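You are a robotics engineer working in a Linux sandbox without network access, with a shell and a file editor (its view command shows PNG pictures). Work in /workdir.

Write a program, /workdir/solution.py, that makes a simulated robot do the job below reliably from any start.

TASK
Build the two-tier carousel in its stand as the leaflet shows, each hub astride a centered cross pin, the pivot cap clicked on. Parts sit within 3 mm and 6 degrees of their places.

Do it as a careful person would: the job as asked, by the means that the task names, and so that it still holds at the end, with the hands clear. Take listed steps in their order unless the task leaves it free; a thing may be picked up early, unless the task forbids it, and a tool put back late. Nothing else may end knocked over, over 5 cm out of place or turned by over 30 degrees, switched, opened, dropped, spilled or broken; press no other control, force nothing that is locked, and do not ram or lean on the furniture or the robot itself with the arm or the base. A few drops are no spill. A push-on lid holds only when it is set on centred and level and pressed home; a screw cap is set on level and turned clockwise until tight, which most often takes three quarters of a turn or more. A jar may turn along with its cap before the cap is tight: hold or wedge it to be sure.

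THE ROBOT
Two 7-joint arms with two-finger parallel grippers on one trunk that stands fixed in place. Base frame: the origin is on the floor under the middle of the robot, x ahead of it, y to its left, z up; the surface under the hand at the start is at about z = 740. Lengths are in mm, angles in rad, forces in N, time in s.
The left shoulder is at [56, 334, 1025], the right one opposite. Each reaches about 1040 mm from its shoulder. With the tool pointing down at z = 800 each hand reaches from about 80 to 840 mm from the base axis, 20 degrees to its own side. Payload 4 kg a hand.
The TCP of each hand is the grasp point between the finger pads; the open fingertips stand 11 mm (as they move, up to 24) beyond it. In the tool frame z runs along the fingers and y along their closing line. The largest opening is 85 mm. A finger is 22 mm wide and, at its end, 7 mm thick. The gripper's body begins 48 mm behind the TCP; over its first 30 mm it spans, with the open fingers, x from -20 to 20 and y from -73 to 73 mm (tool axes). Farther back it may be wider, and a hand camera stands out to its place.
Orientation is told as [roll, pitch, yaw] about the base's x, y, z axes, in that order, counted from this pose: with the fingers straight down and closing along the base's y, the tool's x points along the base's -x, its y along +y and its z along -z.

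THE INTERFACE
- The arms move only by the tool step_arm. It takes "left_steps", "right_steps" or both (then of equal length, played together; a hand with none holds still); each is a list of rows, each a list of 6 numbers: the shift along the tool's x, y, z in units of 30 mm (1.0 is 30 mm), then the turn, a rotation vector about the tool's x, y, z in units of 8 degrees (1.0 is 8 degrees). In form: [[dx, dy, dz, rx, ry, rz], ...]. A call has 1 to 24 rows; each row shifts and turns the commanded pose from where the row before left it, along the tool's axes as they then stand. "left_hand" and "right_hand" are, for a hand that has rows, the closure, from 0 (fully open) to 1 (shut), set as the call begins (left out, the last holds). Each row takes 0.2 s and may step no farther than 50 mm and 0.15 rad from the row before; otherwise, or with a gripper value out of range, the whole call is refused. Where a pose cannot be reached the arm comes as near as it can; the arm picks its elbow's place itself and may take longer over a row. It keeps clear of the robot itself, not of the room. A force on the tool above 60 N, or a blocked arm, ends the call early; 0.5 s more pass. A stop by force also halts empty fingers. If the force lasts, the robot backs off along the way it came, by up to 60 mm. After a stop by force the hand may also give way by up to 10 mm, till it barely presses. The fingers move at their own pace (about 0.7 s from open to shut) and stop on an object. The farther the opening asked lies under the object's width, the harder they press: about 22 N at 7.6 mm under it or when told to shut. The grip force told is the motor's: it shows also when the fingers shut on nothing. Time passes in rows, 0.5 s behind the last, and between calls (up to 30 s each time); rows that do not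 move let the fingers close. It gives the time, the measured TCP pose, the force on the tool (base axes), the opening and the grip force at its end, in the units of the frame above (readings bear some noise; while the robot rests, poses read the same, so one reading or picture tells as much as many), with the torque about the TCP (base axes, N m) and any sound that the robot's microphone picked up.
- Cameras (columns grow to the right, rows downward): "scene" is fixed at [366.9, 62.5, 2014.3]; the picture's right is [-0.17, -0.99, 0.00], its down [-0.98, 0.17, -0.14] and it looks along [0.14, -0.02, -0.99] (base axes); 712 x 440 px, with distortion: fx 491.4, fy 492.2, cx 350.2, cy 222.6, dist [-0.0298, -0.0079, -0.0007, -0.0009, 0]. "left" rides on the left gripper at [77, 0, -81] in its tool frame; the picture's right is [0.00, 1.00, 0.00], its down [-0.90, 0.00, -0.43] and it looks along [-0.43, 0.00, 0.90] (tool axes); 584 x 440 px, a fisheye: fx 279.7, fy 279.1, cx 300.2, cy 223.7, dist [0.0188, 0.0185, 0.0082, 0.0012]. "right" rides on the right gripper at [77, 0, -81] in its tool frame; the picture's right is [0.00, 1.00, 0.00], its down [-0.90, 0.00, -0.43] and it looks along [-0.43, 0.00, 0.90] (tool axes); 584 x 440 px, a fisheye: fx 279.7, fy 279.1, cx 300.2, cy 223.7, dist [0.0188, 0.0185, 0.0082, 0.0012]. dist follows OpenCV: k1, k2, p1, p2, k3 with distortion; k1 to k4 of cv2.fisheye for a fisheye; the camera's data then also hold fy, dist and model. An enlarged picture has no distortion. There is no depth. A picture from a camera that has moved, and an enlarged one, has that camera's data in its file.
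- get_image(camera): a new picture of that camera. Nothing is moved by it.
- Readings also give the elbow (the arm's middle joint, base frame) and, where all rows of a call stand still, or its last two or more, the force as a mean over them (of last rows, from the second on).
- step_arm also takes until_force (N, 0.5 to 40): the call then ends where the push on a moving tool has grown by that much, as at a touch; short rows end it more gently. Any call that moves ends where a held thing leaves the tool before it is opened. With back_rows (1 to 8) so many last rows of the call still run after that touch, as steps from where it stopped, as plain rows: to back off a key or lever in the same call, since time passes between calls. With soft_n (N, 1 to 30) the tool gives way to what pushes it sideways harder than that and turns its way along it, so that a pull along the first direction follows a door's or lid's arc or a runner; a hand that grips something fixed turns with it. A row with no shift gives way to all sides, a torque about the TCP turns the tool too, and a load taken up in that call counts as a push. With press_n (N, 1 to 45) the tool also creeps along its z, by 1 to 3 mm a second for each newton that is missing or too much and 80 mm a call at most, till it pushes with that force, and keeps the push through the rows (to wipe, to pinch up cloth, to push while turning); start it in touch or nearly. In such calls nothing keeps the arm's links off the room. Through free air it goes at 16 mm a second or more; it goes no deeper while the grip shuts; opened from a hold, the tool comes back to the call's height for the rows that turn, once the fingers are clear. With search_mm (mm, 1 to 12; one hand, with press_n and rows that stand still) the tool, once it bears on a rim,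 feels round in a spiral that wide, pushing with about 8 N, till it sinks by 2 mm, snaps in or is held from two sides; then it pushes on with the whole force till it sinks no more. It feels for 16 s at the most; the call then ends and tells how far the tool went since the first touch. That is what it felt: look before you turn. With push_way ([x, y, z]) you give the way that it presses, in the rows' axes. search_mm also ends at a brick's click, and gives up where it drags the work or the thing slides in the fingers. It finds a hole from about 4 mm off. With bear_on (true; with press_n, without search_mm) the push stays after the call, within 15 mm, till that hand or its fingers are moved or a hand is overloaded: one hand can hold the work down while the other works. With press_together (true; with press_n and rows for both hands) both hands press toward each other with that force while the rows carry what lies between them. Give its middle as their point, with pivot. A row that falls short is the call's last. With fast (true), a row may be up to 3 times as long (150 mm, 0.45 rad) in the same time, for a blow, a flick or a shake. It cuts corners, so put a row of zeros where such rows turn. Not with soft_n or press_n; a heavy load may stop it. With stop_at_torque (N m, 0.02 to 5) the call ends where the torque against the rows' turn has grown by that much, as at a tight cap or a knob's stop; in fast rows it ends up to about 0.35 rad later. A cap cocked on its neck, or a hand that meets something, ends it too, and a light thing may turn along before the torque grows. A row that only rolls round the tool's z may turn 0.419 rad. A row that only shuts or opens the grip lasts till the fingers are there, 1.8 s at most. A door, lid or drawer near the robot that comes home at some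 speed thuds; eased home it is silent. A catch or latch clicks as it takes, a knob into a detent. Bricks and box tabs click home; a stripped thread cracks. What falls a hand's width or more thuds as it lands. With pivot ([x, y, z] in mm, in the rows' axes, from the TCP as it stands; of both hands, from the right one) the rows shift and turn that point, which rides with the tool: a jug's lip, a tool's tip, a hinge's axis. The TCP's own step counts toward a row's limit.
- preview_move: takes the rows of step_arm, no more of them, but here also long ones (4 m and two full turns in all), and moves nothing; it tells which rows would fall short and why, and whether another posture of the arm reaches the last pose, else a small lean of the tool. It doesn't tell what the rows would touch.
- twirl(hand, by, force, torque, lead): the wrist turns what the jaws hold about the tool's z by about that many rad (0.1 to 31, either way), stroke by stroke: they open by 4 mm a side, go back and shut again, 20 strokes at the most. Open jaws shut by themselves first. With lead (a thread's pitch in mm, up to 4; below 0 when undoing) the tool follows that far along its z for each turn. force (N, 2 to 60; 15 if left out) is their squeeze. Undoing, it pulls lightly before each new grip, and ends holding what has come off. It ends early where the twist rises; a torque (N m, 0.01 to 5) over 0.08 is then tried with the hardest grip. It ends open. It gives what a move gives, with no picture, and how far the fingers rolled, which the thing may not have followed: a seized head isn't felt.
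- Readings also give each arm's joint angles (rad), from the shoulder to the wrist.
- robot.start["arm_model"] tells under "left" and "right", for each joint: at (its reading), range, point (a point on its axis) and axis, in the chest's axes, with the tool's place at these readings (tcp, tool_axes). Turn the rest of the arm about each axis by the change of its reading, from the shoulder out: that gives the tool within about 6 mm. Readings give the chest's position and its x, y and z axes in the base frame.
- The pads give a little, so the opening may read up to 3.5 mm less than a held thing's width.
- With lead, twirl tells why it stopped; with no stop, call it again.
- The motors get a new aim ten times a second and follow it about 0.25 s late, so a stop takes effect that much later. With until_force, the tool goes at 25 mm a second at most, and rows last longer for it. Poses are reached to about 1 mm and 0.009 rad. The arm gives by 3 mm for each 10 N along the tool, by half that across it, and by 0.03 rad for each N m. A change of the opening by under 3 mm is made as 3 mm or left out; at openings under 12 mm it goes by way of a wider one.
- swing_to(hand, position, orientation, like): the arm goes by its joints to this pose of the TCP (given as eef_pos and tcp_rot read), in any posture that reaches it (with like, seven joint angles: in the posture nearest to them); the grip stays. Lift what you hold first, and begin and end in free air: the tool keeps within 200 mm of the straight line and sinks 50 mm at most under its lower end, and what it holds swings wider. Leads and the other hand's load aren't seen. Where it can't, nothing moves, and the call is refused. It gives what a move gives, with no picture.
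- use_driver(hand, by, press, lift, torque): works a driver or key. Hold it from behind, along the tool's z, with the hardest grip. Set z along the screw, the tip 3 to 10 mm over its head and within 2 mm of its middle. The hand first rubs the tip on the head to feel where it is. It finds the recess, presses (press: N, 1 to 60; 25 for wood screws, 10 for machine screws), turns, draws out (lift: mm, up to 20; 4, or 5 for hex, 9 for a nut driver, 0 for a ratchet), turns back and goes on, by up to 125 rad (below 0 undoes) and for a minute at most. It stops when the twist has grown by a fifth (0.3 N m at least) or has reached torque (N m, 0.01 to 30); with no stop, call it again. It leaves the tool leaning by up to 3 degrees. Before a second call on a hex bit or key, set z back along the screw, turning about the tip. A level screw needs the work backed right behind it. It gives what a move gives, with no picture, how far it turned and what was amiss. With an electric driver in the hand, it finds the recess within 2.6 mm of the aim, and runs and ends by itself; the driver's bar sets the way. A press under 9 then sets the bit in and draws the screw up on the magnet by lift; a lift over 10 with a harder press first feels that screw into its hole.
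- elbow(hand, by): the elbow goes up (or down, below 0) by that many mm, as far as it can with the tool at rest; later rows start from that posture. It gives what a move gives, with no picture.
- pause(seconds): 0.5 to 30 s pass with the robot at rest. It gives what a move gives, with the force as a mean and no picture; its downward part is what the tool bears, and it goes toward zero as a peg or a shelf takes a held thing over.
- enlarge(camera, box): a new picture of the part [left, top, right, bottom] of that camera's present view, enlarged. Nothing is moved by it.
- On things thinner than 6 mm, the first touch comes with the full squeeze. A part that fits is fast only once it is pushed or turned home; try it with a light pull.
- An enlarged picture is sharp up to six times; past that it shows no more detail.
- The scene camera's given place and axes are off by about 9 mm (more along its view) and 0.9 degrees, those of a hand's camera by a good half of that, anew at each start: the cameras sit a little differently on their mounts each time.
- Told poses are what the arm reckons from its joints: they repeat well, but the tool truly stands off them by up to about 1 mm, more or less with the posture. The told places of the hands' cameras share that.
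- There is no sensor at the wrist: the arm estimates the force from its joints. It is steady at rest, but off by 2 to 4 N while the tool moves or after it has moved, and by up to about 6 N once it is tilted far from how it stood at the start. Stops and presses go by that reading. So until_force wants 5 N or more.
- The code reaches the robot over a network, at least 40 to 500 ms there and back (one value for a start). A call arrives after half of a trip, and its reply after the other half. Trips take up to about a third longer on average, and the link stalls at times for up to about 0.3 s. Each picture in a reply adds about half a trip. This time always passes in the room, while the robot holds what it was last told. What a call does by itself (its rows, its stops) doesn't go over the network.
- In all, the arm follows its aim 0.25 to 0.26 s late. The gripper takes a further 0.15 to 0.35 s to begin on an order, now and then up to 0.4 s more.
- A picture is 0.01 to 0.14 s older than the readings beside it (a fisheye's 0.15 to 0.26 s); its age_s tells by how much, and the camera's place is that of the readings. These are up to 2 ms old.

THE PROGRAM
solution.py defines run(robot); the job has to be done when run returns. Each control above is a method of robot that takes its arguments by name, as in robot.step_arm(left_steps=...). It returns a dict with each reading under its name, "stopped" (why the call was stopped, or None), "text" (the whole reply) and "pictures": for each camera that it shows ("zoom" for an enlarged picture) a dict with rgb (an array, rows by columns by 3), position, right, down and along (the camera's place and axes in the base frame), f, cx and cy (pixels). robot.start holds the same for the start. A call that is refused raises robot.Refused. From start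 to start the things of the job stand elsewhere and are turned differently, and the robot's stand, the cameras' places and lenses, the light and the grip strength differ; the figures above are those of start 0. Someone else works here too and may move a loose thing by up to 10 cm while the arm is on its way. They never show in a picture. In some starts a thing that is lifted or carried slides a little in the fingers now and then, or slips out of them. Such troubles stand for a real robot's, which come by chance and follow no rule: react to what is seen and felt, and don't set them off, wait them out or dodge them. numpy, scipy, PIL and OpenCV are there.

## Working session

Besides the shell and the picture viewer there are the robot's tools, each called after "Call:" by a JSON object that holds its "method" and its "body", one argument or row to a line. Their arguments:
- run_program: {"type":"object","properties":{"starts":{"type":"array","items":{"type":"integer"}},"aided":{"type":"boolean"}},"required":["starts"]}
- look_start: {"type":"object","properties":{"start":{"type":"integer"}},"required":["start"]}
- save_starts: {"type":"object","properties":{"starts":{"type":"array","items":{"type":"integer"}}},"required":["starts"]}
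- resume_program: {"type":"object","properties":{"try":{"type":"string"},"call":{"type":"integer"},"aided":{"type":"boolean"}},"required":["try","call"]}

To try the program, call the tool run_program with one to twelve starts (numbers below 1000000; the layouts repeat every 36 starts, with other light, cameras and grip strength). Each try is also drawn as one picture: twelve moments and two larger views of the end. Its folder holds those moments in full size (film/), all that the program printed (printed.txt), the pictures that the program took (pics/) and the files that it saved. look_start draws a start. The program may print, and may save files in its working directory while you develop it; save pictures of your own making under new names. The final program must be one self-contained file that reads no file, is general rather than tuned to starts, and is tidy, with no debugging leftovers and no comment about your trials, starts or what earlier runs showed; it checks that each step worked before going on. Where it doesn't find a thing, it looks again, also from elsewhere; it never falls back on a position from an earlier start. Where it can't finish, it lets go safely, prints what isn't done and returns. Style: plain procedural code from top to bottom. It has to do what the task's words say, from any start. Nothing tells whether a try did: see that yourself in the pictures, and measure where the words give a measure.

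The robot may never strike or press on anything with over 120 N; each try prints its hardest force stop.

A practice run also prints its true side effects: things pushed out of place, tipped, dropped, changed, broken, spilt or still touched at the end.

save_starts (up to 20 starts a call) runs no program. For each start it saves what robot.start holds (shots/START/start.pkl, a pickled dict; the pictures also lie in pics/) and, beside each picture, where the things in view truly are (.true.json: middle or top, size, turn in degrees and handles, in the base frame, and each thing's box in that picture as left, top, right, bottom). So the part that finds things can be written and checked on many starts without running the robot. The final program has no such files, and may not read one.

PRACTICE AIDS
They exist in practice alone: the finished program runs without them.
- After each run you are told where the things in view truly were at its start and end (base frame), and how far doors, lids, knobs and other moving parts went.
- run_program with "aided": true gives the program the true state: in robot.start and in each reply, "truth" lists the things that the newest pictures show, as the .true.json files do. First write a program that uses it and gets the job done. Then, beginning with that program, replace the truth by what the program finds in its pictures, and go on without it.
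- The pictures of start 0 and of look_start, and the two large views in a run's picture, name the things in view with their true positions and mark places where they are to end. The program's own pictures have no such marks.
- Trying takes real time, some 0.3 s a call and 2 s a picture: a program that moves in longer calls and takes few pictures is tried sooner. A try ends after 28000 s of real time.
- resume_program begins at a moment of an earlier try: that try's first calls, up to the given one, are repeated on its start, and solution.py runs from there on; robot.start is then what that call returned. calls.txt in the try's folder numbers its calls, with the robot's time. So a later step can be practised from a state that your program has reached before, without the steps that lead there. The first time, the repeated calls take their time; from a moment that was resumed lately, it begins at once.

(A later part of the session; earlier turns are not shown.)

```bash
cd /workdir; cat dev/env.py dev/log.py dev/show.sh dev/lint.py; cat dev/t_rec.py; wc -l dev/sim.py
```

```text
import glob,pickle,time,sys,json
for _f in sorted(glob.glob('/workdir/src/*.py')): exec(compile(open(_f).read(),_f,'exec'))
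np.set_printoptions(suppress=True,precision=2,linewidth=170)
def desc(T): return f"{np.round(T[:3,3],2)} rpy {np.round(Rotation.from_matrix(T[:3,:3]).as_euler('xyz',degrees=True),2)}"
def sheet(ims,cols,out='/workdir/dev/m.png'):
    ims=list(ims); h=max(i.shape[0] for i in ims); w=max(i.shape[1] for i in ims)
    ims=[np.pad(i,((0,h-i.shape[0]),(0,w-i.shape[1]),(0,0))) for i in ims]
    while len(ims)%cols: ims.append(ims[0]*0)
    cv2.imwrite(out,np.vstack([np.hstack(ims[i:i+cols]) for i in range(0,len(ims),cols)]))
def picture(v):
    return np.clip((np.exp(v['image'])-12)*(150/np.percentile(np.exp(v['image']),70)),0,255).astype(np.uint8)[...,::-1].copy()
def overlay(things,v,size=None,text=''):
    im=picture(v)
    for (kind,pose,others),col in zip(things,[(0,0,255),(0,255,0),(255,0,0),(0,255,255)]*9):
        runs=visible_edges(kind,pose,v,others)
        for run in project(v,runs)[0]:
            for p in run[1::4]: cv2.circle(im,tuple(int(round(c*8)) for c in p),9,col,-1,cv2.LINE_AA,3)
    im=im[::-1,::-1].copy()
    im=cv2.resize(im,(size,size),interpolation=cv2.INTER_AREA) if size else im
    cv2.putText(im,text,(3,12),0,0.42,(0,255,255),1)
    return im
def offline(n=0):
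    s=pickle.load(open(f'/workdir/shots/{n}/start.pkl','rb')); now.update(s)
    for h in HANDS: learn_arm(h,s); opening[h]=85; mount_error[h]=np.zeros(6)
    return s
def loadview(f):
    v=pickle.load(open(f,'rb')); v.setdefault('load',[]); v['image']=np.log(cv2.imdecode(v['image'],cv2.IMREAD_COLOR).astype(np.float32)+12); return v
def loadviews(run): return [loadview(f) for f in sorted(glob.glob(f'/workdir/runs/{run}/v0*.pkl'))]
def loadstate(f):
    s=pickle.load(open(f,'rb')); session.update(s['session'])
    for k in ("parts", "held", "aim", "opening", "arms", "mount_error"): globals()[k].clear(); globals()[k].update(s[k])
    furniture[:]=s['furniture']; fitted.clear(); fitted.update(s.get('fitted',{})); job.update(s.get('job',{}))
def loadfit(run,n,also=()):
    f=pickle.load(open(f'/workdir/runs/{run}/f{n:04d}.pkl','rb')); mount_error.update(f['mount'])
    vs=[dict(loadview(f'/workdir/runs/{run}/v{i:04d}.pkl'),floor=f['floor']) for i in f['ids']]
    if f['inhand']: vs=[dict(v,tool=np.eye(4),load=[]) for v in vs]
    f['views']=vs; return f
import re
def state(run,tag):
    loadstate(f'/workdir/runs/{run}/s_{tag}.pkl'); n=pickle.load(open(f'/workdir/runs/{run}/s_{tag}.pkl','rb'))['n']
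    for l in open(f'/workdir/runs/{run}/log.txt'):
        m=re.match(r'\s+#(\d+) t\d+ \S+ (\w) .*q\[([^\]]*)\]',l)
        if m and int(m[1])<=n:
            h={'r':'right','l':'left'}[m[2]]; now[h+'_joint angles']=np.array(m[3].split(),float)
    for h in HANDS:
        now[h+'_eef_pos']=aim[h][:3,3]; now[h+'_tcp_rot']=Rotation.from_matrix((aim[h]@lean(0))[:3,:3]).as_euler('xyz')
import pickle as _pickle, time as _time
np.set_printoptions(suppress=True, precision=2, linewidth=170)
_LOG = open("log.txt", "a")
_DEV = dict(n=0, views=0, fits=0)
def say(*a):
    _LOG.write(" ".join(map(str, a)) + "\n"); _LOG.flush()
_print = print
def print(*a):
    say("PRINT", *a)
    if not str(a[0]).startswith("Trouble"): _print(*a)
def desc(T):
    return f"{np.round(T[:3,3],2)} rpy {np.round(Rotation.from_matrix(T[:3,:3]).as_euler('xyz',degrees=True),2)}"
_call = call
def call(control, **a):
    try: r = _call(control, **a)
    except session["robot"].Refused as e:
        say("  REFUSED", control, e); _DEV["n"] += 1; raise
    except Slip as e:
        _DEV["n"] += 1; say(f"  #{_DEV['n']} t{now['time']:.0f} SLIP in {control}", e, desc(parts[str(e).split(" slipped")[0][4:]]), now["text"].splitlines()[-1][:150]); raise
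    _DEV["n"] += 1
    if control == "swing_to" and np.abs(joints(a["hand"]) - a["like"]).max() > 0.3: say("  POSTURE DIFFERS", np.array(a["like"]))
    h = a.get("hand") or a.get("camera") or ("left" if "left_steps" in a else "right" if "right_steps" in a else _DEV.get("h", "right")); _DEV["h"] = h
    o = {k: v for k, v in a.items() if k not in ("hand", "camera", "position", "orientation", "like", h + "_steps", "seconds")}
    if control == "pause": say(f"  #{_DEV['n']} pause miss", gap(aim[h], tool(h)) * [1,1,1,57.3,57.3,57.3], "F", now[h+'_force'])
    elif control != "enlarge":
        say(f"  #{_DEV['n']} t{now['time']:.0f} {control[:5]} {h[0]} n{len(a.get(h + '_steps', []))} {o or ''} p{now[h+'_eef_pos']} F{now[h+'_force']} M{now[h+'_moment']} w{now[h+'_width']} q{np.round(joints(h),2)}", r or "", now.get("sound", "") or "")
        pass
    extra = [l for l in now["text"].splitlines() if not l.startswith(("left_", "right_", "chest", "time", "stopped in row", "left joints", "right joints"))]
    if extra and control not in ("enlarge", "get_image"): say("     text:", " | ".join(extra))
    return r
def pack(v):
    return dict(v, image=cv2.imencode(".png", np.round(np.exp(v["image"]) - 12).astype(np.uint8))[1])
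_look = look
def look(*a, **k):
    v = _look(*a, **k); v["id"] = _DEV["n"]
    _pickle.dump(pack(v), open(f"v{v['id']:04d}.pkl", "wb"))
    return v
def snapshot(tag):
    _pickle.dump(dict(n=_DEV["n"], parts=parts, held=held, fitted=fitted, job=job, aim=aim, opening=opening, arms=arms, furniture=furniture, mount_error=mount_error,
                      session={k: v for k, v in session.items() if k != "robot"}), open(f"s_{tag}.pkl", "wb"))
    say("SNAPSHOT", tag, "call", _DEV["n"])
def restore(robot, path):
    s = _pickle.load(open(path, "rb")); _DEV["n"] = s["n"]; now.update(robot.start); session.update(s["session"], robot=robot)
    fitted.update(s.get("fitted", {})); job.update(s.get("job", {}))
    for k in ("parts", "held", "aim", "opening", "arms", "mount_error"): globals()[k].update(s[k])
    furniture[:] = s["furniture"]
_fit = refit
def refit(kind, guess, views, spread, basis=None, others=()):
    t = _time.time(); pose, support = _fit(kind, guess, views, spread, basis, others)
    if _DEV.get("fitlog", True):
        _DEV["fits"] += 1; ids = [v.get("id") for v in views]; inhand = np.allclose(views[0]["tool"], np.eye(4))
        b = guess if basis is None else basis
        say(f"   fit{_DEV['fits']} {kind}{' INHAND' if inhand else ''} v{ids} s={support:.2f} d={np.round(gap(b, pose @ inv(guess) @ b) * [1,1,1,57.3,57.3,57.3], 2)} {desc(pose)} {_time.time()-t:.1f}s")
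        _pickle.dump(dict(kind=kind, guess=guess, pose=pose, ids=ids, spread=spread, basis=basis, others=others, inhand=inhand, support=support, floor=views[0]["floor"], mount=dict(mount_error)), open(f"f{_DEV['fits']:04d}.pkl", "wb"))
    return pose, support
_survey = survey
def survey():
    _DEV["fitlog"] = False; t = _time.time(); _survey(); _DEV["fitlog"] = True
    say("survey took", round(_time.time() - t), "mount", {h: np.round(m * [1,1,1,57.3,57.3,57.3], 2) for h, m in mount_error.items()})
    for n, p in parts.items(): say("   ", n, desc(p))
    snapshot("survey")

def _traced(f):
    def g(*a, **k):
        say(">>", f.__name__, *[x for x in a if isinstance(x, (str, float))])
        try: r = f(*a, **k)
        except Trouble as e:
            if not hasattr(e, "told"): say("TROUBLE in", f.__name__, e); e.told = 1; _DEV["tr"] = _DEV.get("tr", 0) + 1; snapshot("trouble%d" % _DEV["tr"])
            raise
        if f.__name__ == "misfit": say("RESULT", a[1], round(r, 2), gap(seat_of(a[1]), parts[a[1]]) * [1, 1, 1, 57.3, 57.3, 57.3])
        if f.__name__ == "refind": say("REFOUND", a[0], desc(parts[a[0]]))
        if f.__name__ == "fetch": snapshot(a[0].replace(" ", "") + "_held")
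        return r
    return g
for _n in "hover search fetch hand_over present enter feed misfit regrasp withdraw put_back refind refind_stand witness recover press_cap".split(): globals()[_n] = _traced(globals()[_n])
_install = install
def install(name):
    say("=====", name); _install(name); snapshot(name.replace(" ", ""))
_sightings = sightings
def sightings(kinds, resting, *a):
    r = _sightings(kinds, resting, *a)
    say("  sightings", kinds, round(resting[2, 3]), "tilt", round(math.degrees(math.acos(resting[2, 2]))), [(np.round(f[kinds[0]][0][:2, 3]).tolist(), round(clearness(f), 2)) for f in r]); return r
_trace = trace
def trace(name, views):
    r = _trace(name, views); say("  trace", r, desc(parts[name])); return r
#!/bin/bash
# show.sh RUN FROM [TO]: log lines without joints/moments
sed -n "/$2/,/${3:-NEVER}/p" /workdir/runs/$1/log.txt | sed -E 's/ q\[[^]]*\]//; s/ M\[[^]]*\]//; s/ [0-9.]+s$//; s/\{.until_force.: /uf/; s/ +/ /g; s/\{.(right|left)_hand.: ([0-9.]{1,4})[0-9]*\}/g\2/' | sed -E "s/ stopped in row ([0-9]+) .*as much as was asked.*/ TOUCH\1/" | grep -v -e " pause " -e "text: .*joints allow a turn[^|]*|  *stopped in row.*" -e "text: .*TOUCH" | cut -c1-190
"""undefined global names in solution.py"""
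import ast,builtins,symtable,sys
src=open('/workdir/solution.py').read(); t=symtable.symtable(src,'s','exec')
top={s.get_name() for s in t.get_symbols() if s.is_assigned() or s.is_imported() or s.is_namespace()}|set(dir(builtins))
used=set()
def walk(x):
    for s in x.get_symbols():
        if s.is_global() and s.is_referenced():
            used.add(s.get_name())
            if s.get_name() not in top: print('UNDEFINED',s.get_name(),'in',x.get_name())
        elif x.get_type()=='function' and s.is_local() and not s.is_referenced() and s.get_name()[0] not in '_.' and not any(s.get_name() in [y.get_name() for y in c.get_symbols()] for c in x.get_children()): print('unused',s.get_name(),'in',x.get_name())
    for c in x.get_children(): walk(c)
walk(t)
print('unused globals:',[s.get_name() for s in t.get_symbols() if not s.is_referenced() and s.get_name() not in used])
print('long lines:',[i+1 for i,l in enumerate(src.splitlines()) if len(l)>150], 'lines',src.count('\n'))
"""t_rec.py SEED COUNT name...: kinematic test of recovery from random falls"""
src=open('/workdir/dev/sim.py').read().split("if __name__")[0].replace("s.w[h]=WIDTHS[kind_of(sys._getframe(3).f_locals['name'])]","s.w[h]=sys._getframe(3).f_locals['width']")
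src=src.replace("names=['floor','trunk','leaflet']","names=['floor','trunk','leaflet','rest','rest','mat','mat']")
exec(src)
import os
def trace(*a): return True
def misfit(*a): return 0
def feed(hand):
    name,_=held.pop(hand); fitted[name]='x'; parts[name]=seat_of(name)
BEFORE=dict(zip(STEPS[1:],STEPS))
R=np.random.default_rng(int(sys.argv[1])); RUNS=['033_start72','033_start74','033_start77','033_start84','033_start90']
LOG=[]
def _t(f):
    def g(*a,**k):
        LOG.append(f.__name__[:4]+(f"({job['rough']:.0f}{a[0][0]})" if f.__name__!='fetch' else '')); return f(*a,**k)
    return g
hand_over=_t(hand_over); put_back=_t(put_back); present=_t(present)
class GiveUp(Exception): pass
def refind(name): raise GiveUp()
_recover=recover
def recover(): job['upset']=True; _recover()
for name in sys.argv[3:]:
  name=name.replace('_',' '); kind=kind_of(name); ok=0
  for k in range(int(sys.argv[2])):
    run=RUNS[R.integers(5)]; robot=Sim(int(run.split('start')[1])%36); connect(robot); state(run,BEFORE[name].replace(' ','')); session['robot']=robot
    P0=dict(parts); s=pickle.load(open(f'/workdir/runs/{run}/s_survey.pkl','rb')); parts.update(s['parts'])
    furniture[-2:]=[mat_under(138, 298, "partition"), mat_under(156, 388, "pole", "pin", "hub", "cap")]; parts.update(P0)
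    furniture[1]=(LEAFLET,shift(y=(furniture[-1][1][1,3]+furniture[-2][1][1,3])/2)@furniture[1][1]); furniture[0]=(TRUNK,np.eye(4))
    robot.q={h:joints(h) for h in HANDS}; robot.w=dict(opening); now.update(robot.out())
    home=parts.pop(name); things=furniture+[(MODELS[kind_of(n)],p) for n,p in parts.items()]
    while True:
        f=FALLEN[kind][R.integers(len(FALLEN[kind]))]; z=(FOAM_Z,TABLE_Z,776,743.8)[R.integers(4)]
        c=home[:2,3]+R.uniform(0,0.7)*(parts['socket'][:2,3]-home[:2,3])+R.normal(0,110,2)
        if os.environ.get('NEAR'): a=R.uniform(0,6.3); c=parts['socket'][:2,3]+R.uniform(70,175)*np.array([math.cos(a),math.sin(a)])
        pose=shift(*c,z-lowest(kind,f))@turn(z=R.uniform(0,6.3))@f; pts=carry(pose,MODELS[kind]['runs'][:,3]); m=middle_of(kind,pose)
        under=np.array([[m[0],m[1],z-1]])
        if c[0]>parts['socket'][0,3]-120 and min(distance(s_,p,pts).min() for s_,p in things)>-0.6 and (z==TABLE_Z or min(distance(s_,p,under).min() for s_,p in things)<0): break
    parts[name]=pose; CUR[0]=name; LOG.clear(); errs=[]; t=time.time(); print=errs.append
    try: install(name); res='ok  '; ok+=1
    except (Trouble,GiveUp) as e: res='FAIL'
    del print
    print(res,name,run[-2:],np.round(m),'tilt',round(math.degrees(math.acos(pose[2,2]))),'r',round(norm(m[:2]-parts['socket'][:2,3])),' '.join(LOG[:8]),f'{time.time()-t:.0f}s',[e[9:45] for e in dict.fromkeys(errs)] if res=='FAIL' else '',list(dict.fromkeys(n[len(name)+2:] for n in robot.notes if 'other' not in n))[:2] or '',flush=True)
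  print('==',name,ok)
90 dev/sim.py
```

```bash
cd /workdir; for d in runs/03[1-4]_start* runs/027_start*; do echo $d $(stat -c '%y' $d/log.txt | cut -c1-19) first: $(ls -tr $d/v*.pkl 2>/dev/null | head -1 | xargs -r stat -c '%y' | cut -c1-19) calls $(wc -l < $d/calls.txt) ; done; df -h /workdir | tail -1
```

```text
runs/031_start36 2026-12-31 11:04:46 first: 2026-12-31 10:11:40 calls 1926
runs/031_start38 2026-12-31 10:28:40 first: 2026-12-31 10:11:41 calls 610
runs/031_start41 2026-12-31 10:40:39 first: 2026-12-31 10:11:41 calls 1141
runs/032_start36 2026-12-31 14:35:18 first: 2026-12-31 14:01:00 calls 1387
runs/032_start39 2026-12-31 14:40:25 first: 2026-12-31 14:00:59 calls 1691
runs/032_start42 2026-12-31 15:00:02 first: 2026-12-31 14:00:59 calls 2041
runs/032_start43 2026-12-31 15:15:47 first: 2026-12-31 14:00:59 calls 2916
runs/033_start72 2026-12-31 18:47:41 first: 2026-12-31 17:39:28 calls 2671
runs/033_start74 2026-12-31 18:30:39 first: 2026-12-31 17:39:48 calls 2081
runs/033_start77 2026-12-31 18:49:21 first: 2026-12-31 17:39:48 calls 2875
runs/033_start79 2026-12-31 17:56:59 first: 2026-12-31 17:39:46 calls 697
runs/033_start82 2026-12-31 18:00:37 first: 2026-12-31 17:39:27 calls 700
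runs/033_start84 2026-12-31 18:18:18 first: 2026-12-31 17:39:29 calls 1485
runs/033_start87 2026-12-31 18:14:19 first: 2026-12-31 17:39:49 calls 1436
runs/033_start90 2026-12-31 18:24:03 first: 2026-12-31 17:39:29 calls 1788
runs/034_start108 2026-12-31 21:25:11 first: 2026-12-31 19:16:59 calls 5458
runs/034_start111 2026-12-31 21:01:45 first: 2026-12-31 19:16:58 calls 3675
runs/034_start113 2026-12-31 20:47:27 first: 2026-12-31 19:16:59 calls 3674
runs/034_start116 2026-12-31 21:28:22 first: 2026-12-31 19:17:00 calls 3662
runs/034_start118 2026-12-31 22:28:55 first: 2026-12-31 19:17:16 calls 7519
runs/034_start121 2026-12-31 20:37:42 first: 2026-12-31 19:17:19 calls 2735
runs/027_start37 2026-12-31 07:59:51 first: 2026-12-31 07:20:20 calls 1271
runs/027_start40 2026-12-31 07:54:12 first: 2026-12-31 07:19:50 calls 1256
runs/027_start44 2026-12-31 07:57:45 first: 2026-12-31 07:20:19 calls 1143
runs/027_start50 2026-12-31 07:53:27 first: 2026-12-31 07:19:52 calls 1248
runs/027_start51 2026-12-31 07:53:38 first: 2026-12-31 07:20:21 calls 1078
runs/027_start52 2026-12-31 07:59:15 first: 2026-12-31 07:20:55 calls 1120
runs/027_start53 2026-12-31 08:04:27 first: 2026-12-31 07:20:20 calls 1394
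runs/027_start54 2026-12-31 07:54:14 first: 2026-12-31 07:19:50 calls 1126
runs/027_start55 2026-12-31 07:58:19 first: 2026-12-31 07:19:52 calls 1084
/dev/vda        252G   41G   42G  50% /
```

```bash
cd /workdir; for d in runs/033_start* runs/027_start*; do echo "== $d"; grep -h "PRINT" $d/log.txt | cut -c1-120 | uniq -c | head -8; done
```

```text
== runs/033_start72
      1 PRINT Trouble: the cap is not where it was.
      1 PRINT Trouble: neither hand can take the cap to its place.
      1 PRINT Trouble: the cap is not where it was.
      5 PRINT Trouble: neither hand can take the cap to its place.
      4 PRINT Trouble: the cap is not where it was.
      1 PRINT Trouble: neither hand can take the cap to its place.
      1 PRINT Trouble: the cap is not where it was.
      1 PRINT Trouble: neither hand can take the cap to its place.
== runs/033_start74
      1 PRINT Trouble: the hub 2 is not where it was.
     12 PRINT Trouble: neither hand can take the cap to its place.
      1 PRINT Stopped: the cap could not be fitted. Not done: cap, the cap's click.
== runs/033_start77
      1 PRINT Trouble: the cap is not where it was.
      3 PRINT Trouble: neither hand can take the cap to its place.
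      5 PRINT Trouble: the cap is not where it was.
      1 PRINT Trouble: neither hand can take the cap to its place.
      2 PRINT Trouble: the cap is not where it was.
      1 PRINT Trouble: neither hand can take the cap to its place.
      7 PRINT Trouble: the cap is not where it was.
      1 PRINT Stopped: the cap could not be fitted. Not done: cap, the cap's click.
== runs/033_start79
      1 PRINT Trouble: the partition 2 slipped out of the fingers.
      1 PRINT Trouble: the fingers missed the partition 2.
      1 PRINT Trouble: a place is out of the right arm's reach.
      1 PRINT Trouble: the partition 2 slipped out of the fingers.
      3 PRINT Trouble: a place is out of the right arm's reach.
      1 PRINT Trouble: the fingers missed the partition 2.
      2 PRINT Trouble: a place is out of the right arm's reach.
      1 PRINT Trouble: the partition 2 slipped out of the fingers.
== runs/033_start82
      2 PRINT Trouble: the pole does not go home.
      1 PRINT Trouble: the pole is not where it was.
      1 PRINT Trouble: the hub 1 is no longer under the fingers.
      2 PRINT Trouble: the hub 1 slipped out of the fingers.
      1 PRINT Stopped: a hub is not to be found. Not done: hub 1, tray 1, partition 1, partition 2, partition 3, partition 4, co
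== runs/033_start84
      1 PRINT Stopped: a cap is not to be found. Not done: cap, the cap's click.
== runs/033_start87
      1 PRINT Trouble: the pin 1 slipped out of the fingers.
      9 PRINT Trouble: neither hand can take the pin 2 to its place.
      1 PRINT Trouble: the pin 2 is not where it was.
      2 PRINT Trouble: neither hand can take the pin 2 to its place.
      1 PRINT Stopped: the pin 2 could not be fitted. Not done: pin 2, hub 2, tray 2, partition 5, partition 6, partition 7, par
== runs/033_start90
      3 PRINT Trouble: the cap is not where it was.
     11 PRINT Trouble: neither hand can take the cap to its place.
      1 PRINT Trouble: the cap is not where it was.
      1 PRINT Trouble: neither hand can take the cap to its place.
      1 PRINT Trouble: the cap is not where it was.
      1 PRINT Stopped: the cap could not be fitted. Not done: cap, the cap's click.
== runs/027_start37
      1 PRINT Trouble: the hub 1 does not go in.
      1 PRINT Trouble: the tray 1 slipped out of the fingers.
      1 PRINT Trouble: the partition 1 slipped out of the fingers.
      1 PRINT The carousel is built.
== runs/027_start40
      1 PRINT Trouble: the tray 1 slipped out of the fingers.
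      1 PRINT Trouble: the cap slipped out of the fingers.
      1 PRINT Stopped: a cap is not to be found. Not done: cap, the cap's click.
== runs/027_start44
      1 PRINT Trouble: the hub 1 is no longer under the fingers.
      1 PRINT Trouble: the hub 1 slipped out of the fingers.
      1 PRINT Trouble: the partition 4 slipped out of the fingers.
      1 PRINT The carousel is built.
== runs/027_start50
      1 PRINT Trouble: the fingers met something at the cap.
      1 PRINT Trouble: the cap slipped out of the fingers.
      1 PRINT Stopped: a cap is not to be found. Not done: cap, the cap's click.
== runs/027_start51
      1 PRINT The carousel is built.
== runs/027_start52
      1 PRINT Trouble: the hub 1 is no longer under the fingers.
      1 PRINT The carousel is built.
== runs/027_start53
      1 PRINT Trouble: the partition 1 slipped out of the fingers.
      1 PRINT Trouble: the collar 1 is not where it was.
      1 PRINT Trouble: the cap slipped out of the fingers.
      1 PRINT Stopped: a cap is not to be found. Not done: cap, the cap's click.
== runs/027_start54
      1 PRINT Trouble: the partition 1 slipped out of the fingers.
      1 PRINT Trouble: the hub 2 slipped out of the fingers.
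      1 PRINT Trouble: the partition 6 slipped out of the fingers.
      1 PRINT The carousel is built.
== runs/027_start55
      1 PRINT The carousel is built.
```

```bash
cd /workdir; cp -r src src_old035; for s in 108 111 113 116 118 121; do echo "== $s"; grep -n -e "PRINT" -e "DROP" -e "REFOUND" runs/034_start$s/log.txt | cut -c1-150 | awk '{k=$0; sub(/^[0-9]+:/,"",k); if(k!=p)print; p=k}' | head -32; done; cat dev/r_all.py
```

```text
== 108
214:PRINT Trouble: the pin 1 slipped out of the fingers.
251:REFOUND pin 1 [ 510.54 -102.43  743.12] rpy [90.81 -0.01 48.55]
391:DROP hub 1 [ 618.65    9.63 1069.12] rpy [-0.04  2.7  81.49]
394:PRINT Trouble: the hub 1 slipped (induced).
441:REFOUND hub 1 [603.37  13.42 776.07] rpy [-0.03  0.21 84.28]
621:DROP partition 1 [698.42 272.88 924.08] rpy [  8.66   7.11 -62.36]
624:PRINT Trouble: the partition 1 slipped (induced).
654:REFOUND partition 1 [589.28 329.64 740.71] rpy [91.22  0.82 66.21]
660:PRINT Trouble: neither hand can take the partition 1 to its place.
688:REFOUND partition 1 [765.53 228.45 770.84] rpy [ 0.32 -0.19 -0.09]
859:DROP partition 3 [532.3  155.87 964.1 ] rpy [  0.     0.23 -10.81]
861:PRINT Trouble: the partition 3 slipped (induced).
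910:REFOUND partition 3 [589.97 329.05 742.78] rpy [89.64 -1.32 65.29]
1094:DROP collar 1 [ 631.46  -54.77 1048.29] rpy [  -2.23    0.95 -174.14]
1097:PRINT Trouble: the collar 1 slipped (induced).
1424:DROP pin 2 [ 540.08 -116.11 1082.25] rpy [87.15  5.62 44.73]
1427:PRINT Trouble: the pin 2 slipped (induced).
1625:REFOUND pin 2 [723.25 267.51 778.02] rpy [89.56  0.14 98.47]
1641:PRINT Trouble: the pin 2 is not where it was.
1727:REFOUND pin 2 [802.11 261.86 776.3 ] rpy [90.43 -0.09 91.33]
1742:PRINT Trouble: neither hand can take the pin 2 to its place.
1870:REFOUND pin 2 [789.35 260.37 778.69] rpy [89.48  0.   90.24]
1876:PRINT Trouble: neither hand can take the pin 2 to its place.
1899:REFOUND pin 2 [734.08 265.08 760.6 ] rpy [92.2   0.28 90.98]
1914:PRINT Trouble: the pin 2 is not where it was.
1938:REFOUND pin 2 [737.87 269.2  775.36] rpy [88.98  0.64 88.87]
1953:PRINT Trouble: the pin 2 is not where it was.
2051:REFOUND pin 2 [792.61 297.27 777.64] rpy [89.8  -1.34 90.13]
2074:PRINT Trouble: the pin 2 is not where it was.
2111:REFOUND pin 2 [733.55 265.48 758.76] rpy [93.06  0.74 91.21]
2117:PRINT Trouble: neither hand can take the pin 2 to its place.
2153:REFOUND pin 2 [804.43 272.47 775.25] rpy [90.56 -0.12 88.64]
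== 111
460:DROP partition 1 [696.32 103.43 924.  ] rpy [ -0.8    0.23 -18.01]
463:PRINT Trouble: the partition 1 slipped (induced).
494:REFOUND partition 1 [722.99  46.65 740.88] rpy [ 88.69   0.13 166.48]
812:DROP collar 1 [ 664.18 -176.65 1013.08] rpy [ -2.33  -1.58 126.81]
815:PRINT Trouble: the collar 1 slipped (induced).
851:REFOUND collar 1 [ 642.52 -106.45  744.24] rpy [179.7    0.04  91.67]
857:PRINT Trouble: neither hand can take the collar 1 to its place.
894:REFOUND collar 1 [ 642.57 -106.32  743.64] rpy [-179.83   -0.11  171.89]
900:PRINT Trouble: neither hand can take the collar 1 to its place.
937:REFOUND collar 1 [ 642.64 -106.49  740.04] rpy [-0.25  0.07 91.67]
1029:DROP pin 2 [ 716.27 -200.46  941.23] rpy [  89.39    0.23 -168.17]
1032:PRINT Trouble: the pin 2 slipped (induced).
1053:REFOUND pin 2 [ 621.55 -170.91  738.15] rpy [82.21  0.26  2.38]
1080:PRINT Trouble: the pin 2 slipped out of the fingers.
1207:DROP hub 2 [ 797.51 -106.86 1015.98] rpy [  -7.18   19.2  -145.2 ]
1210:PRINT Trouble: the hub 2 slipped (induced).
1769:DROP cap [ 788.05 -313.06 1006.76] rpy [-0.4  -0.08 50.66]
1772:PRINT Trouble: the cap slipped (induced).
1817:REFOUND cap [ 777.05 -291.96  760.1 ] rpy [  0.02   0.   171.89]
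1845:DROP cap [ 640.5  -239.8  1063.76] rpy [  -0.91    0.16 -174.31]
1848:PRINT Trouble: the cap slipped (induced).
1884:REFOUND cap [ 524.82 -166.68  761.4 ] rpy [128.81   0.29 -50.51]
1890:PRINT Trouble: neither hand can take the cap to its place.
1928:REFOUND cap [ 525.2  -167.49  762.01] rpy [128.81  -0.44 -51.05]
1934:PRINT Trouble: neither hand can take the cap to its place.
1972:REFOUND cap [ 525.27 -167.67  762.21] rpy [128.76  -0.53 -51.05]
1978:PRINT Trouble: neither hand can take the cap to its place.
2016:REFOUND cap [ 525.2  -167.77  762.24] rpy [128.71  -0.42 -50.89]
2022:PRINT Trouble: neither hand can take the cap to its place.
2060:REFOUND cap [ 525.05 -167.14  761.97] rpy [128.78  -0.34 -50.98]
2066:PRINT Trouble: neither hand can take the cap to its place.
2103:REFOUND cap [ 525.21 -167.27  761.78] rpy [128.77  -0.39 -51.  ]
== 113
181:DROP pin 1 [437.44 -88.89 977.53] rpy [85.67 -2.06 55.94]
184:PRINT Trouble: the pin 1 slipped (induced).
595:DROP hub 1 [ 708.61 -105.89  954.56] rpy [ -7.     6.46 178.42]
598:PRINT Trouble: the hub 1 slipped (induced).
644:REFOUND hub 1 [668.14 123.35 739.33] rpy [-0.13 -0.14 74.95]
823:DROP partition 1 [674.59 345.12 898.27] rpy [ 0.4  -0.29 16.19]
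825:PRINT Trouble: the partition 1 slipped (induced).
853:REFOUND partition 1 [714.52 324.2  771.01] rpy [ 0.13  0.05 -0.11]
1080:PRINT Trouble: the partition 4 is not where it was.
1108:REFOUND partition 4 [729.64 214.57 775.67] rpy [-8.98  7.75  2.59]
1226:DROP collar 1 [ 440.76   25.07 1134.  ] rpy [  -0.32    0.08 -119.94]
1229:PRINT Trouble: the collar 1 slipped (induced).
1657:DROP cap [ 747.71 -271.23  947.79] rpy [  0.7    0.35 167.76]
1660:PRINT Trouble: the cap slipped (induced).
1732:REFOUND cap [ 763.55 -215.16  781.27] rpy [128.74   0.   150.23]
1775:DROP cap [620.13 120.81 953.86] rpy [ 49.67  66.16 156.94]
1778:PRINT Trouble: the cap slipped (induced).
2338:REFOUND cap [360.39 356.33 753.1 ] rpy [89.86  0.   44.34]
== 116
269:DROP hub 1 [ 411.   -331.03 1039.87] rpy [ 0.13 -0.29 89.99]
272:PRINT Trouble: the hub 1 slipped (induced).
321:REFOUND hub 1 [ 343.48 -333.62  743.29] rpy [  0.13   0.05 106.98]
637:DROP partition 3 [567.72  66.52 909.02] rpy [  -0.17    0.46 -179.47]
640:PRINT Trouble: the partition 3 slipped (induced).
669:REFOUND partition 3 [613.98  72.6  770.73] rpy [  0.01   0.02 178.12]
836:DROP collar 1 [ 568.31 -428.62  902.26] rpy [ -2.41   0.78 157.02]
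839:PRINT Trouble: the collar 1 slipped (induced).
951:REFOUND collar 1 [ 505.43 -509.12  755.78] rpy [156.12   6.31 102.65]
995:PRINT Trouble: the fingers missed the collar 1.
1023:PRINT Trouble: the collar 1 is not where it was.
1057:REFOUND collar 1 [ 370.31 -710.59  743.81] rpy [-179.8     0.65   11.45]
1100:PRINT Trouble: the fingers missed the collar 1.
1952:DROP pin 2 [ 625.07 -473.61  918.58] rpy [83.4  -5.52 15.03]
1955:PRINT Trouble: the pin 2 slipped (induced).
1979:REFOUND pin 2 [ 626.49 -454.31  761.81] rpy [93.16 -0.   12.35]
2090:DROP hub 2 [ 428.58 -293.68 1108.21] rpy [-0.3   0.17 89.51]
2093:PRINT Trouble: the hub 2 slipped (induced).
2138:REFOUND hub 2 [ 454.58 -439.92  743.31] rpy [ -0.07   0.14 134.4 ]
2237:DROP tray 2 [ 529.5  -530.36 1062.6 ] rpy [  3.58  22.   139.98]
2240:PRINT Trouble: the tray 2 slipped (induced).
2293:REFOUND tray 2 [ 509.59 -553.99  768.94] rpy [   8.38    8.72 -142.89]
2462:DROP partition 6 [ 513.75  -39.23 1044.76] rpy [ -0.28  -1.32 139.07]
2465:PRINT Trouble: the partition 6 slipped (induced).
2495:REFOUND partition 6 [522.47 -11.29 741.93] rpy [ 89.58   0.65 132.56]
2605:PRINT Trouble: the partition 7 is not where it was.
2633:REFOUND partition 7 [612.87  33.24 770.69] rpy [ -5.48   0.12 178.07]
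2666:PRINT Trouble: the fingers missed the partition 7.
2696:PRINT Trouble: the fingers met something at the partition 7.
2799:PRINT Trouble: the partition 7 is no longer under the fingers.
2829:REFOUND partition 7 [589.8   34.4  774.62] rpy [ 5.86  0.35 -2.12]
2891:PRINT Trouble: the fingers missed the partition 7.
== 118
265:PRINT Trouble: the hub 1 is not where it was.
312:REFOUND hub 1 [ 769.44 -191.18  759.08] rpy [  0.13   0.1  179.52]
628:DROP partition 3 [695.08 141.89 903.74] rpy [ -0.85  -5.96 127.64]
631:PRINT Trouble: the partition 3 slipped (induced).
660:REFOUND partition 3 [618.01 105.68 740.88] rpy [89.93 -0.74 52.06]
847:DROP collar 1 [ 526.25 -117.74 1131.15] rpy [  -0.09   -0.33 -127.21]
850:PRINT Trouble: the collar 1 slipped (induced).
1243:DROP pin 2 [ 769.9    -0.31 1092.55] rpy [ 90.58 -38.28  48.47]
1246:PRINT Trouble: the pin 2 slipped (induced).
1300:REFOUND pin 2 [730.9   28.05 744.49] rpy [90.2   0.   74.06]
1315:PRINT Trouble: the pin 2 is not where it was.
1338:REFOUND pin 2 [785.22 137.58 776.78] rpy [88.76 -0.15 84.01]
1344:PRINT Trouble: neither hand can take the pin 2 to its place.
1418:REFOUND pin 2 [728.23 142.32 768.2 ] rpy [89.71 -0.   84.85]
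1433:PRINT Trouble: the pin 2 is not where it was.
1467:REFOUND pin 2 [740.61 133.32 820.1 ] rpy [88.64  0.03 84.13]
1482:PRINT Trouble: the pin 2 is not where it was.
1522:REFOUND pin 2 [785.67 128.18 821.29] rpy [88.17  0.02 84.24]
1537:PRINT Trouble: the pin 2 is not where it was.
1558:REFOUND pin 2 [731.12  27.79 744.17] rpy [88.17 -0.01 73.76]
1572:PRINT Trouble: the pin 2 is not where it was.
1595:REFOUND pin 2 [789.12 140.16 780.26] rpy [89.86  0.33 84.44]
1601:PRINT Trouble: neither hand can take the pin 2 to its place.
1634:REFOUND pin 2 [786.04 132.62 776.04] rpy [89.59 -0.91 84.45]
1649:PRINT Trouble: the pin 2 is not where it was.
1670:REFOUND pin 2 [731.15  27.92 744.19] rpy [88.03 -0.02 73.7 ]
1684:PRINT Trouble: the pin 2 is not where it was.
1716:REFOUND pin 2 [731.03  28.12 744.54] rpy [87.84  0.01 73.66]
1730:PRINT Trouble: the pin 2 is not where it was.
1752:REFOUND pin 2 [792.49 137.29 774.16] rpy [89.67 -0.19 84.48]
1758:PRINT Trouble: neither hand can take the pin 2 to its place.
1815:REFOUND pin 2 [780.5  149.78 736.46] rpy [86.18  0.09 82.57]
== 121
270:DROP hub 1 [ 667.4  -137.67  960.66] rpy [   0.8     0.22 -178.  ]
273:PRINT Trouble: the hub 1 slipped (induced).
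319:REFOUND hub 1 [662.21 -47.05 776.95] rpy [-179.75   -0.38 -153.55]
438:DROP tray 1 [468.46 187.29 943.37] rpy [  -5.22   24.32 -179.67]
441:PRINT Trouble: the tray 1 slipped (induced).
467:REFOUND tray 1 [468.93 180.93 740.11] rpy [   0.7    -0.49 -177.92]
831:DROP collar 1 [ 575.86 -171.99 1080.84] rpy [  -1.28    0.98 -160.11]
834:PRINT Trouble: the collar 1 slipped (induced).
1138:DROP pin 2 [ 471.21 -132.06 1110.09] rpy [88.15 28.43 58.61]
1140:PRINT Trouble: the pin 2 slipped (induced).
1345:DROP cap [ 837.43 -344.25  920.5 ] rpy [-1.52 -7.26 54.62]
1348:PRINT Trouble: the cap slipped (induced).
1385:REFOUND cap [ 926.66 -325.82  753.76] rpy [ 89.91   0.   -94.93]
1391:PRINT Trouble: neither hand can take the cap to its place.
1466:REFOUND cap [ 926.86 -325.57  753.88] rpy [ 89.87   0.   -94.85]
1472:PRINT Trouble: neither hand can take the cap to its place.
1529:REFOUND cap [ 926.95 -325.74  754.27] rpy [ 90.01  -0.   -95.01]
1535:PRINT Trouble: neither hand can take the cap to its place.
1591:REFOUND cap [ 926.72 -325.61  753.49] rpy [ 89.88  -0.   -95.08]
1597:PRINT Trouble: neither hand can take the cap to its place.
1634:REFOUND cap [ 927.02 -325.68  753.66] rpy [ 89.88  -0.   -95.06]
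1640:PRINT Trouble: neither hand can take the cap to its place.
1699:REFOUND cap [ 926.79 -325.8   753.73] rpy [ 89.81  -0.   -95.01]
1705:PRINT Trouble: neither hand can take the cap to its place.
1761:REFOUND cap [ 926.75 -325.73  754.55] rpy [ 90.01  -0.   -95.02]
1767:PRINT Trouble: neither hand can take the cap to its place.
1825:REFOUND cap [ 926.8  -325.66  753.82] rpy [ 89.77   0.   -95.03]
1831:PRINT Trouble: neither hand can take the cap to its place.
1888:REFOUND cap [ 926.71 -325.64  754.21] rpy [ 89.87   0.   -94.98]
1894:PRINT Trouble: neither hand can take the cap to its place.
1952:REFOUND cap [ 926.72 -325.77  754.44] rpy [ 89.96  -0.   -95.  ]
1958:PRINT Trouble: neither hand can take the cap to its place.
_present2 = present
_R = np.random.default_rng(int(_time.time() * 1000) % 100000)
_PLAN = {"pin 1": 0.5, "hub 1": 0.5, "tray 1": 0.15, "partition 1": 0.5, "partition 3": 0.5, "collar 1": 1, "pin 2": 1, "hub 2": 1, "tray 2": 0.25,
         "partition 6": 0.6, "partition 8": 0.4, "collar 2": 0.6, "cap": 1.6}
def present(hand):
    name, in_hand = held[hand]
    go = _R.uniform() < _PLAN.get(name, 0); _PLAN[name] = _PLAN.get(name, 0) - 1
    if _DEV.get("t0"):
        _print("   back in hand after", _DEV["n"] - _DEV.pop("t0"), "calls from", _DEV.get("where"))
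    if not go: return _present2(hand)
    kind, (base, seats, gates) = kind_of(name), site(name)
    q, ease = postures(hand, [placing_way(kind, parts[base] @ seat, in_hand, gates) for seat in seats], opening[hand])
    path = route(hand, q[np.argmax(ease)])
    if not len(path): return _present2(hand)
    share = _R.uniform(0.08, 0.5) * (len(path) - 1); k = int(share)
    for node in path[1:k + 1]: swing(hand, node)
    swing(hand, path[k] + (share - k) * (path[k + 1] - path[k]))
    way = unit(gap(tool(hand), forward(hand, path[k + 1])[0][0])[:3])
    held.pop(hand); parts[name] = tool(hand) @ in_hand; opening[hand] = jaw_room(kind)
    say("DROP", name, desc(parts[name])); _print("DROP", name, np.round(parts[name][:3, 3]))
    call("step_arm", **{hand + "_steps": [[*(way * 0.4), 0, 0, 0]] * 4, hand + "_hand": 1 - opening[hand] / 85}); aim[hand] = tool(hand)
    _DEV["t0"] = _DEV["n"]; _DEV["where"] = None
    raise Slip("the %s slipped (induced)" % name)
_refind2 = refind
def refind(name):
    _refind2(name)
    _DEV["where"] = (np.round(parts[name][:3, 3]).tolist(), round(math.degrees(math.acos(min(1, parts[name][2, 2])))))
_confirm = confirm
def confirm(name, poses):
    say(">> confirm", name, len(poses), desc(poses[0])); r = _confirm(name, poses); say("   confirmed", r); return r
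def run(robot):
    connect(robot); survey(); left = list(STEPS)
    while left:
        name = left.pop(0); kind = kind_of(name)
        try: install(name)
        except Trouble as t:
            _print("FAILED", name, t, _DEV.get("where")); _DEV.pop("t0", None); job.pop("seat", None); stand_clear(); fitted.pop(name, None)
            twin = kind + " 2"
            if name in ("pin 1", "hub 1", "tray 1") and twin in parts:
                parts[name] = parts.pop(twin); left = [name] + [n for n in left if STEPS.index(n) < 9 or n == "cap"]
            elif kind in ("pin", "hub", "tray"): left = ["cap"]
            elif kind == "pole": return
    stand_clear()
```

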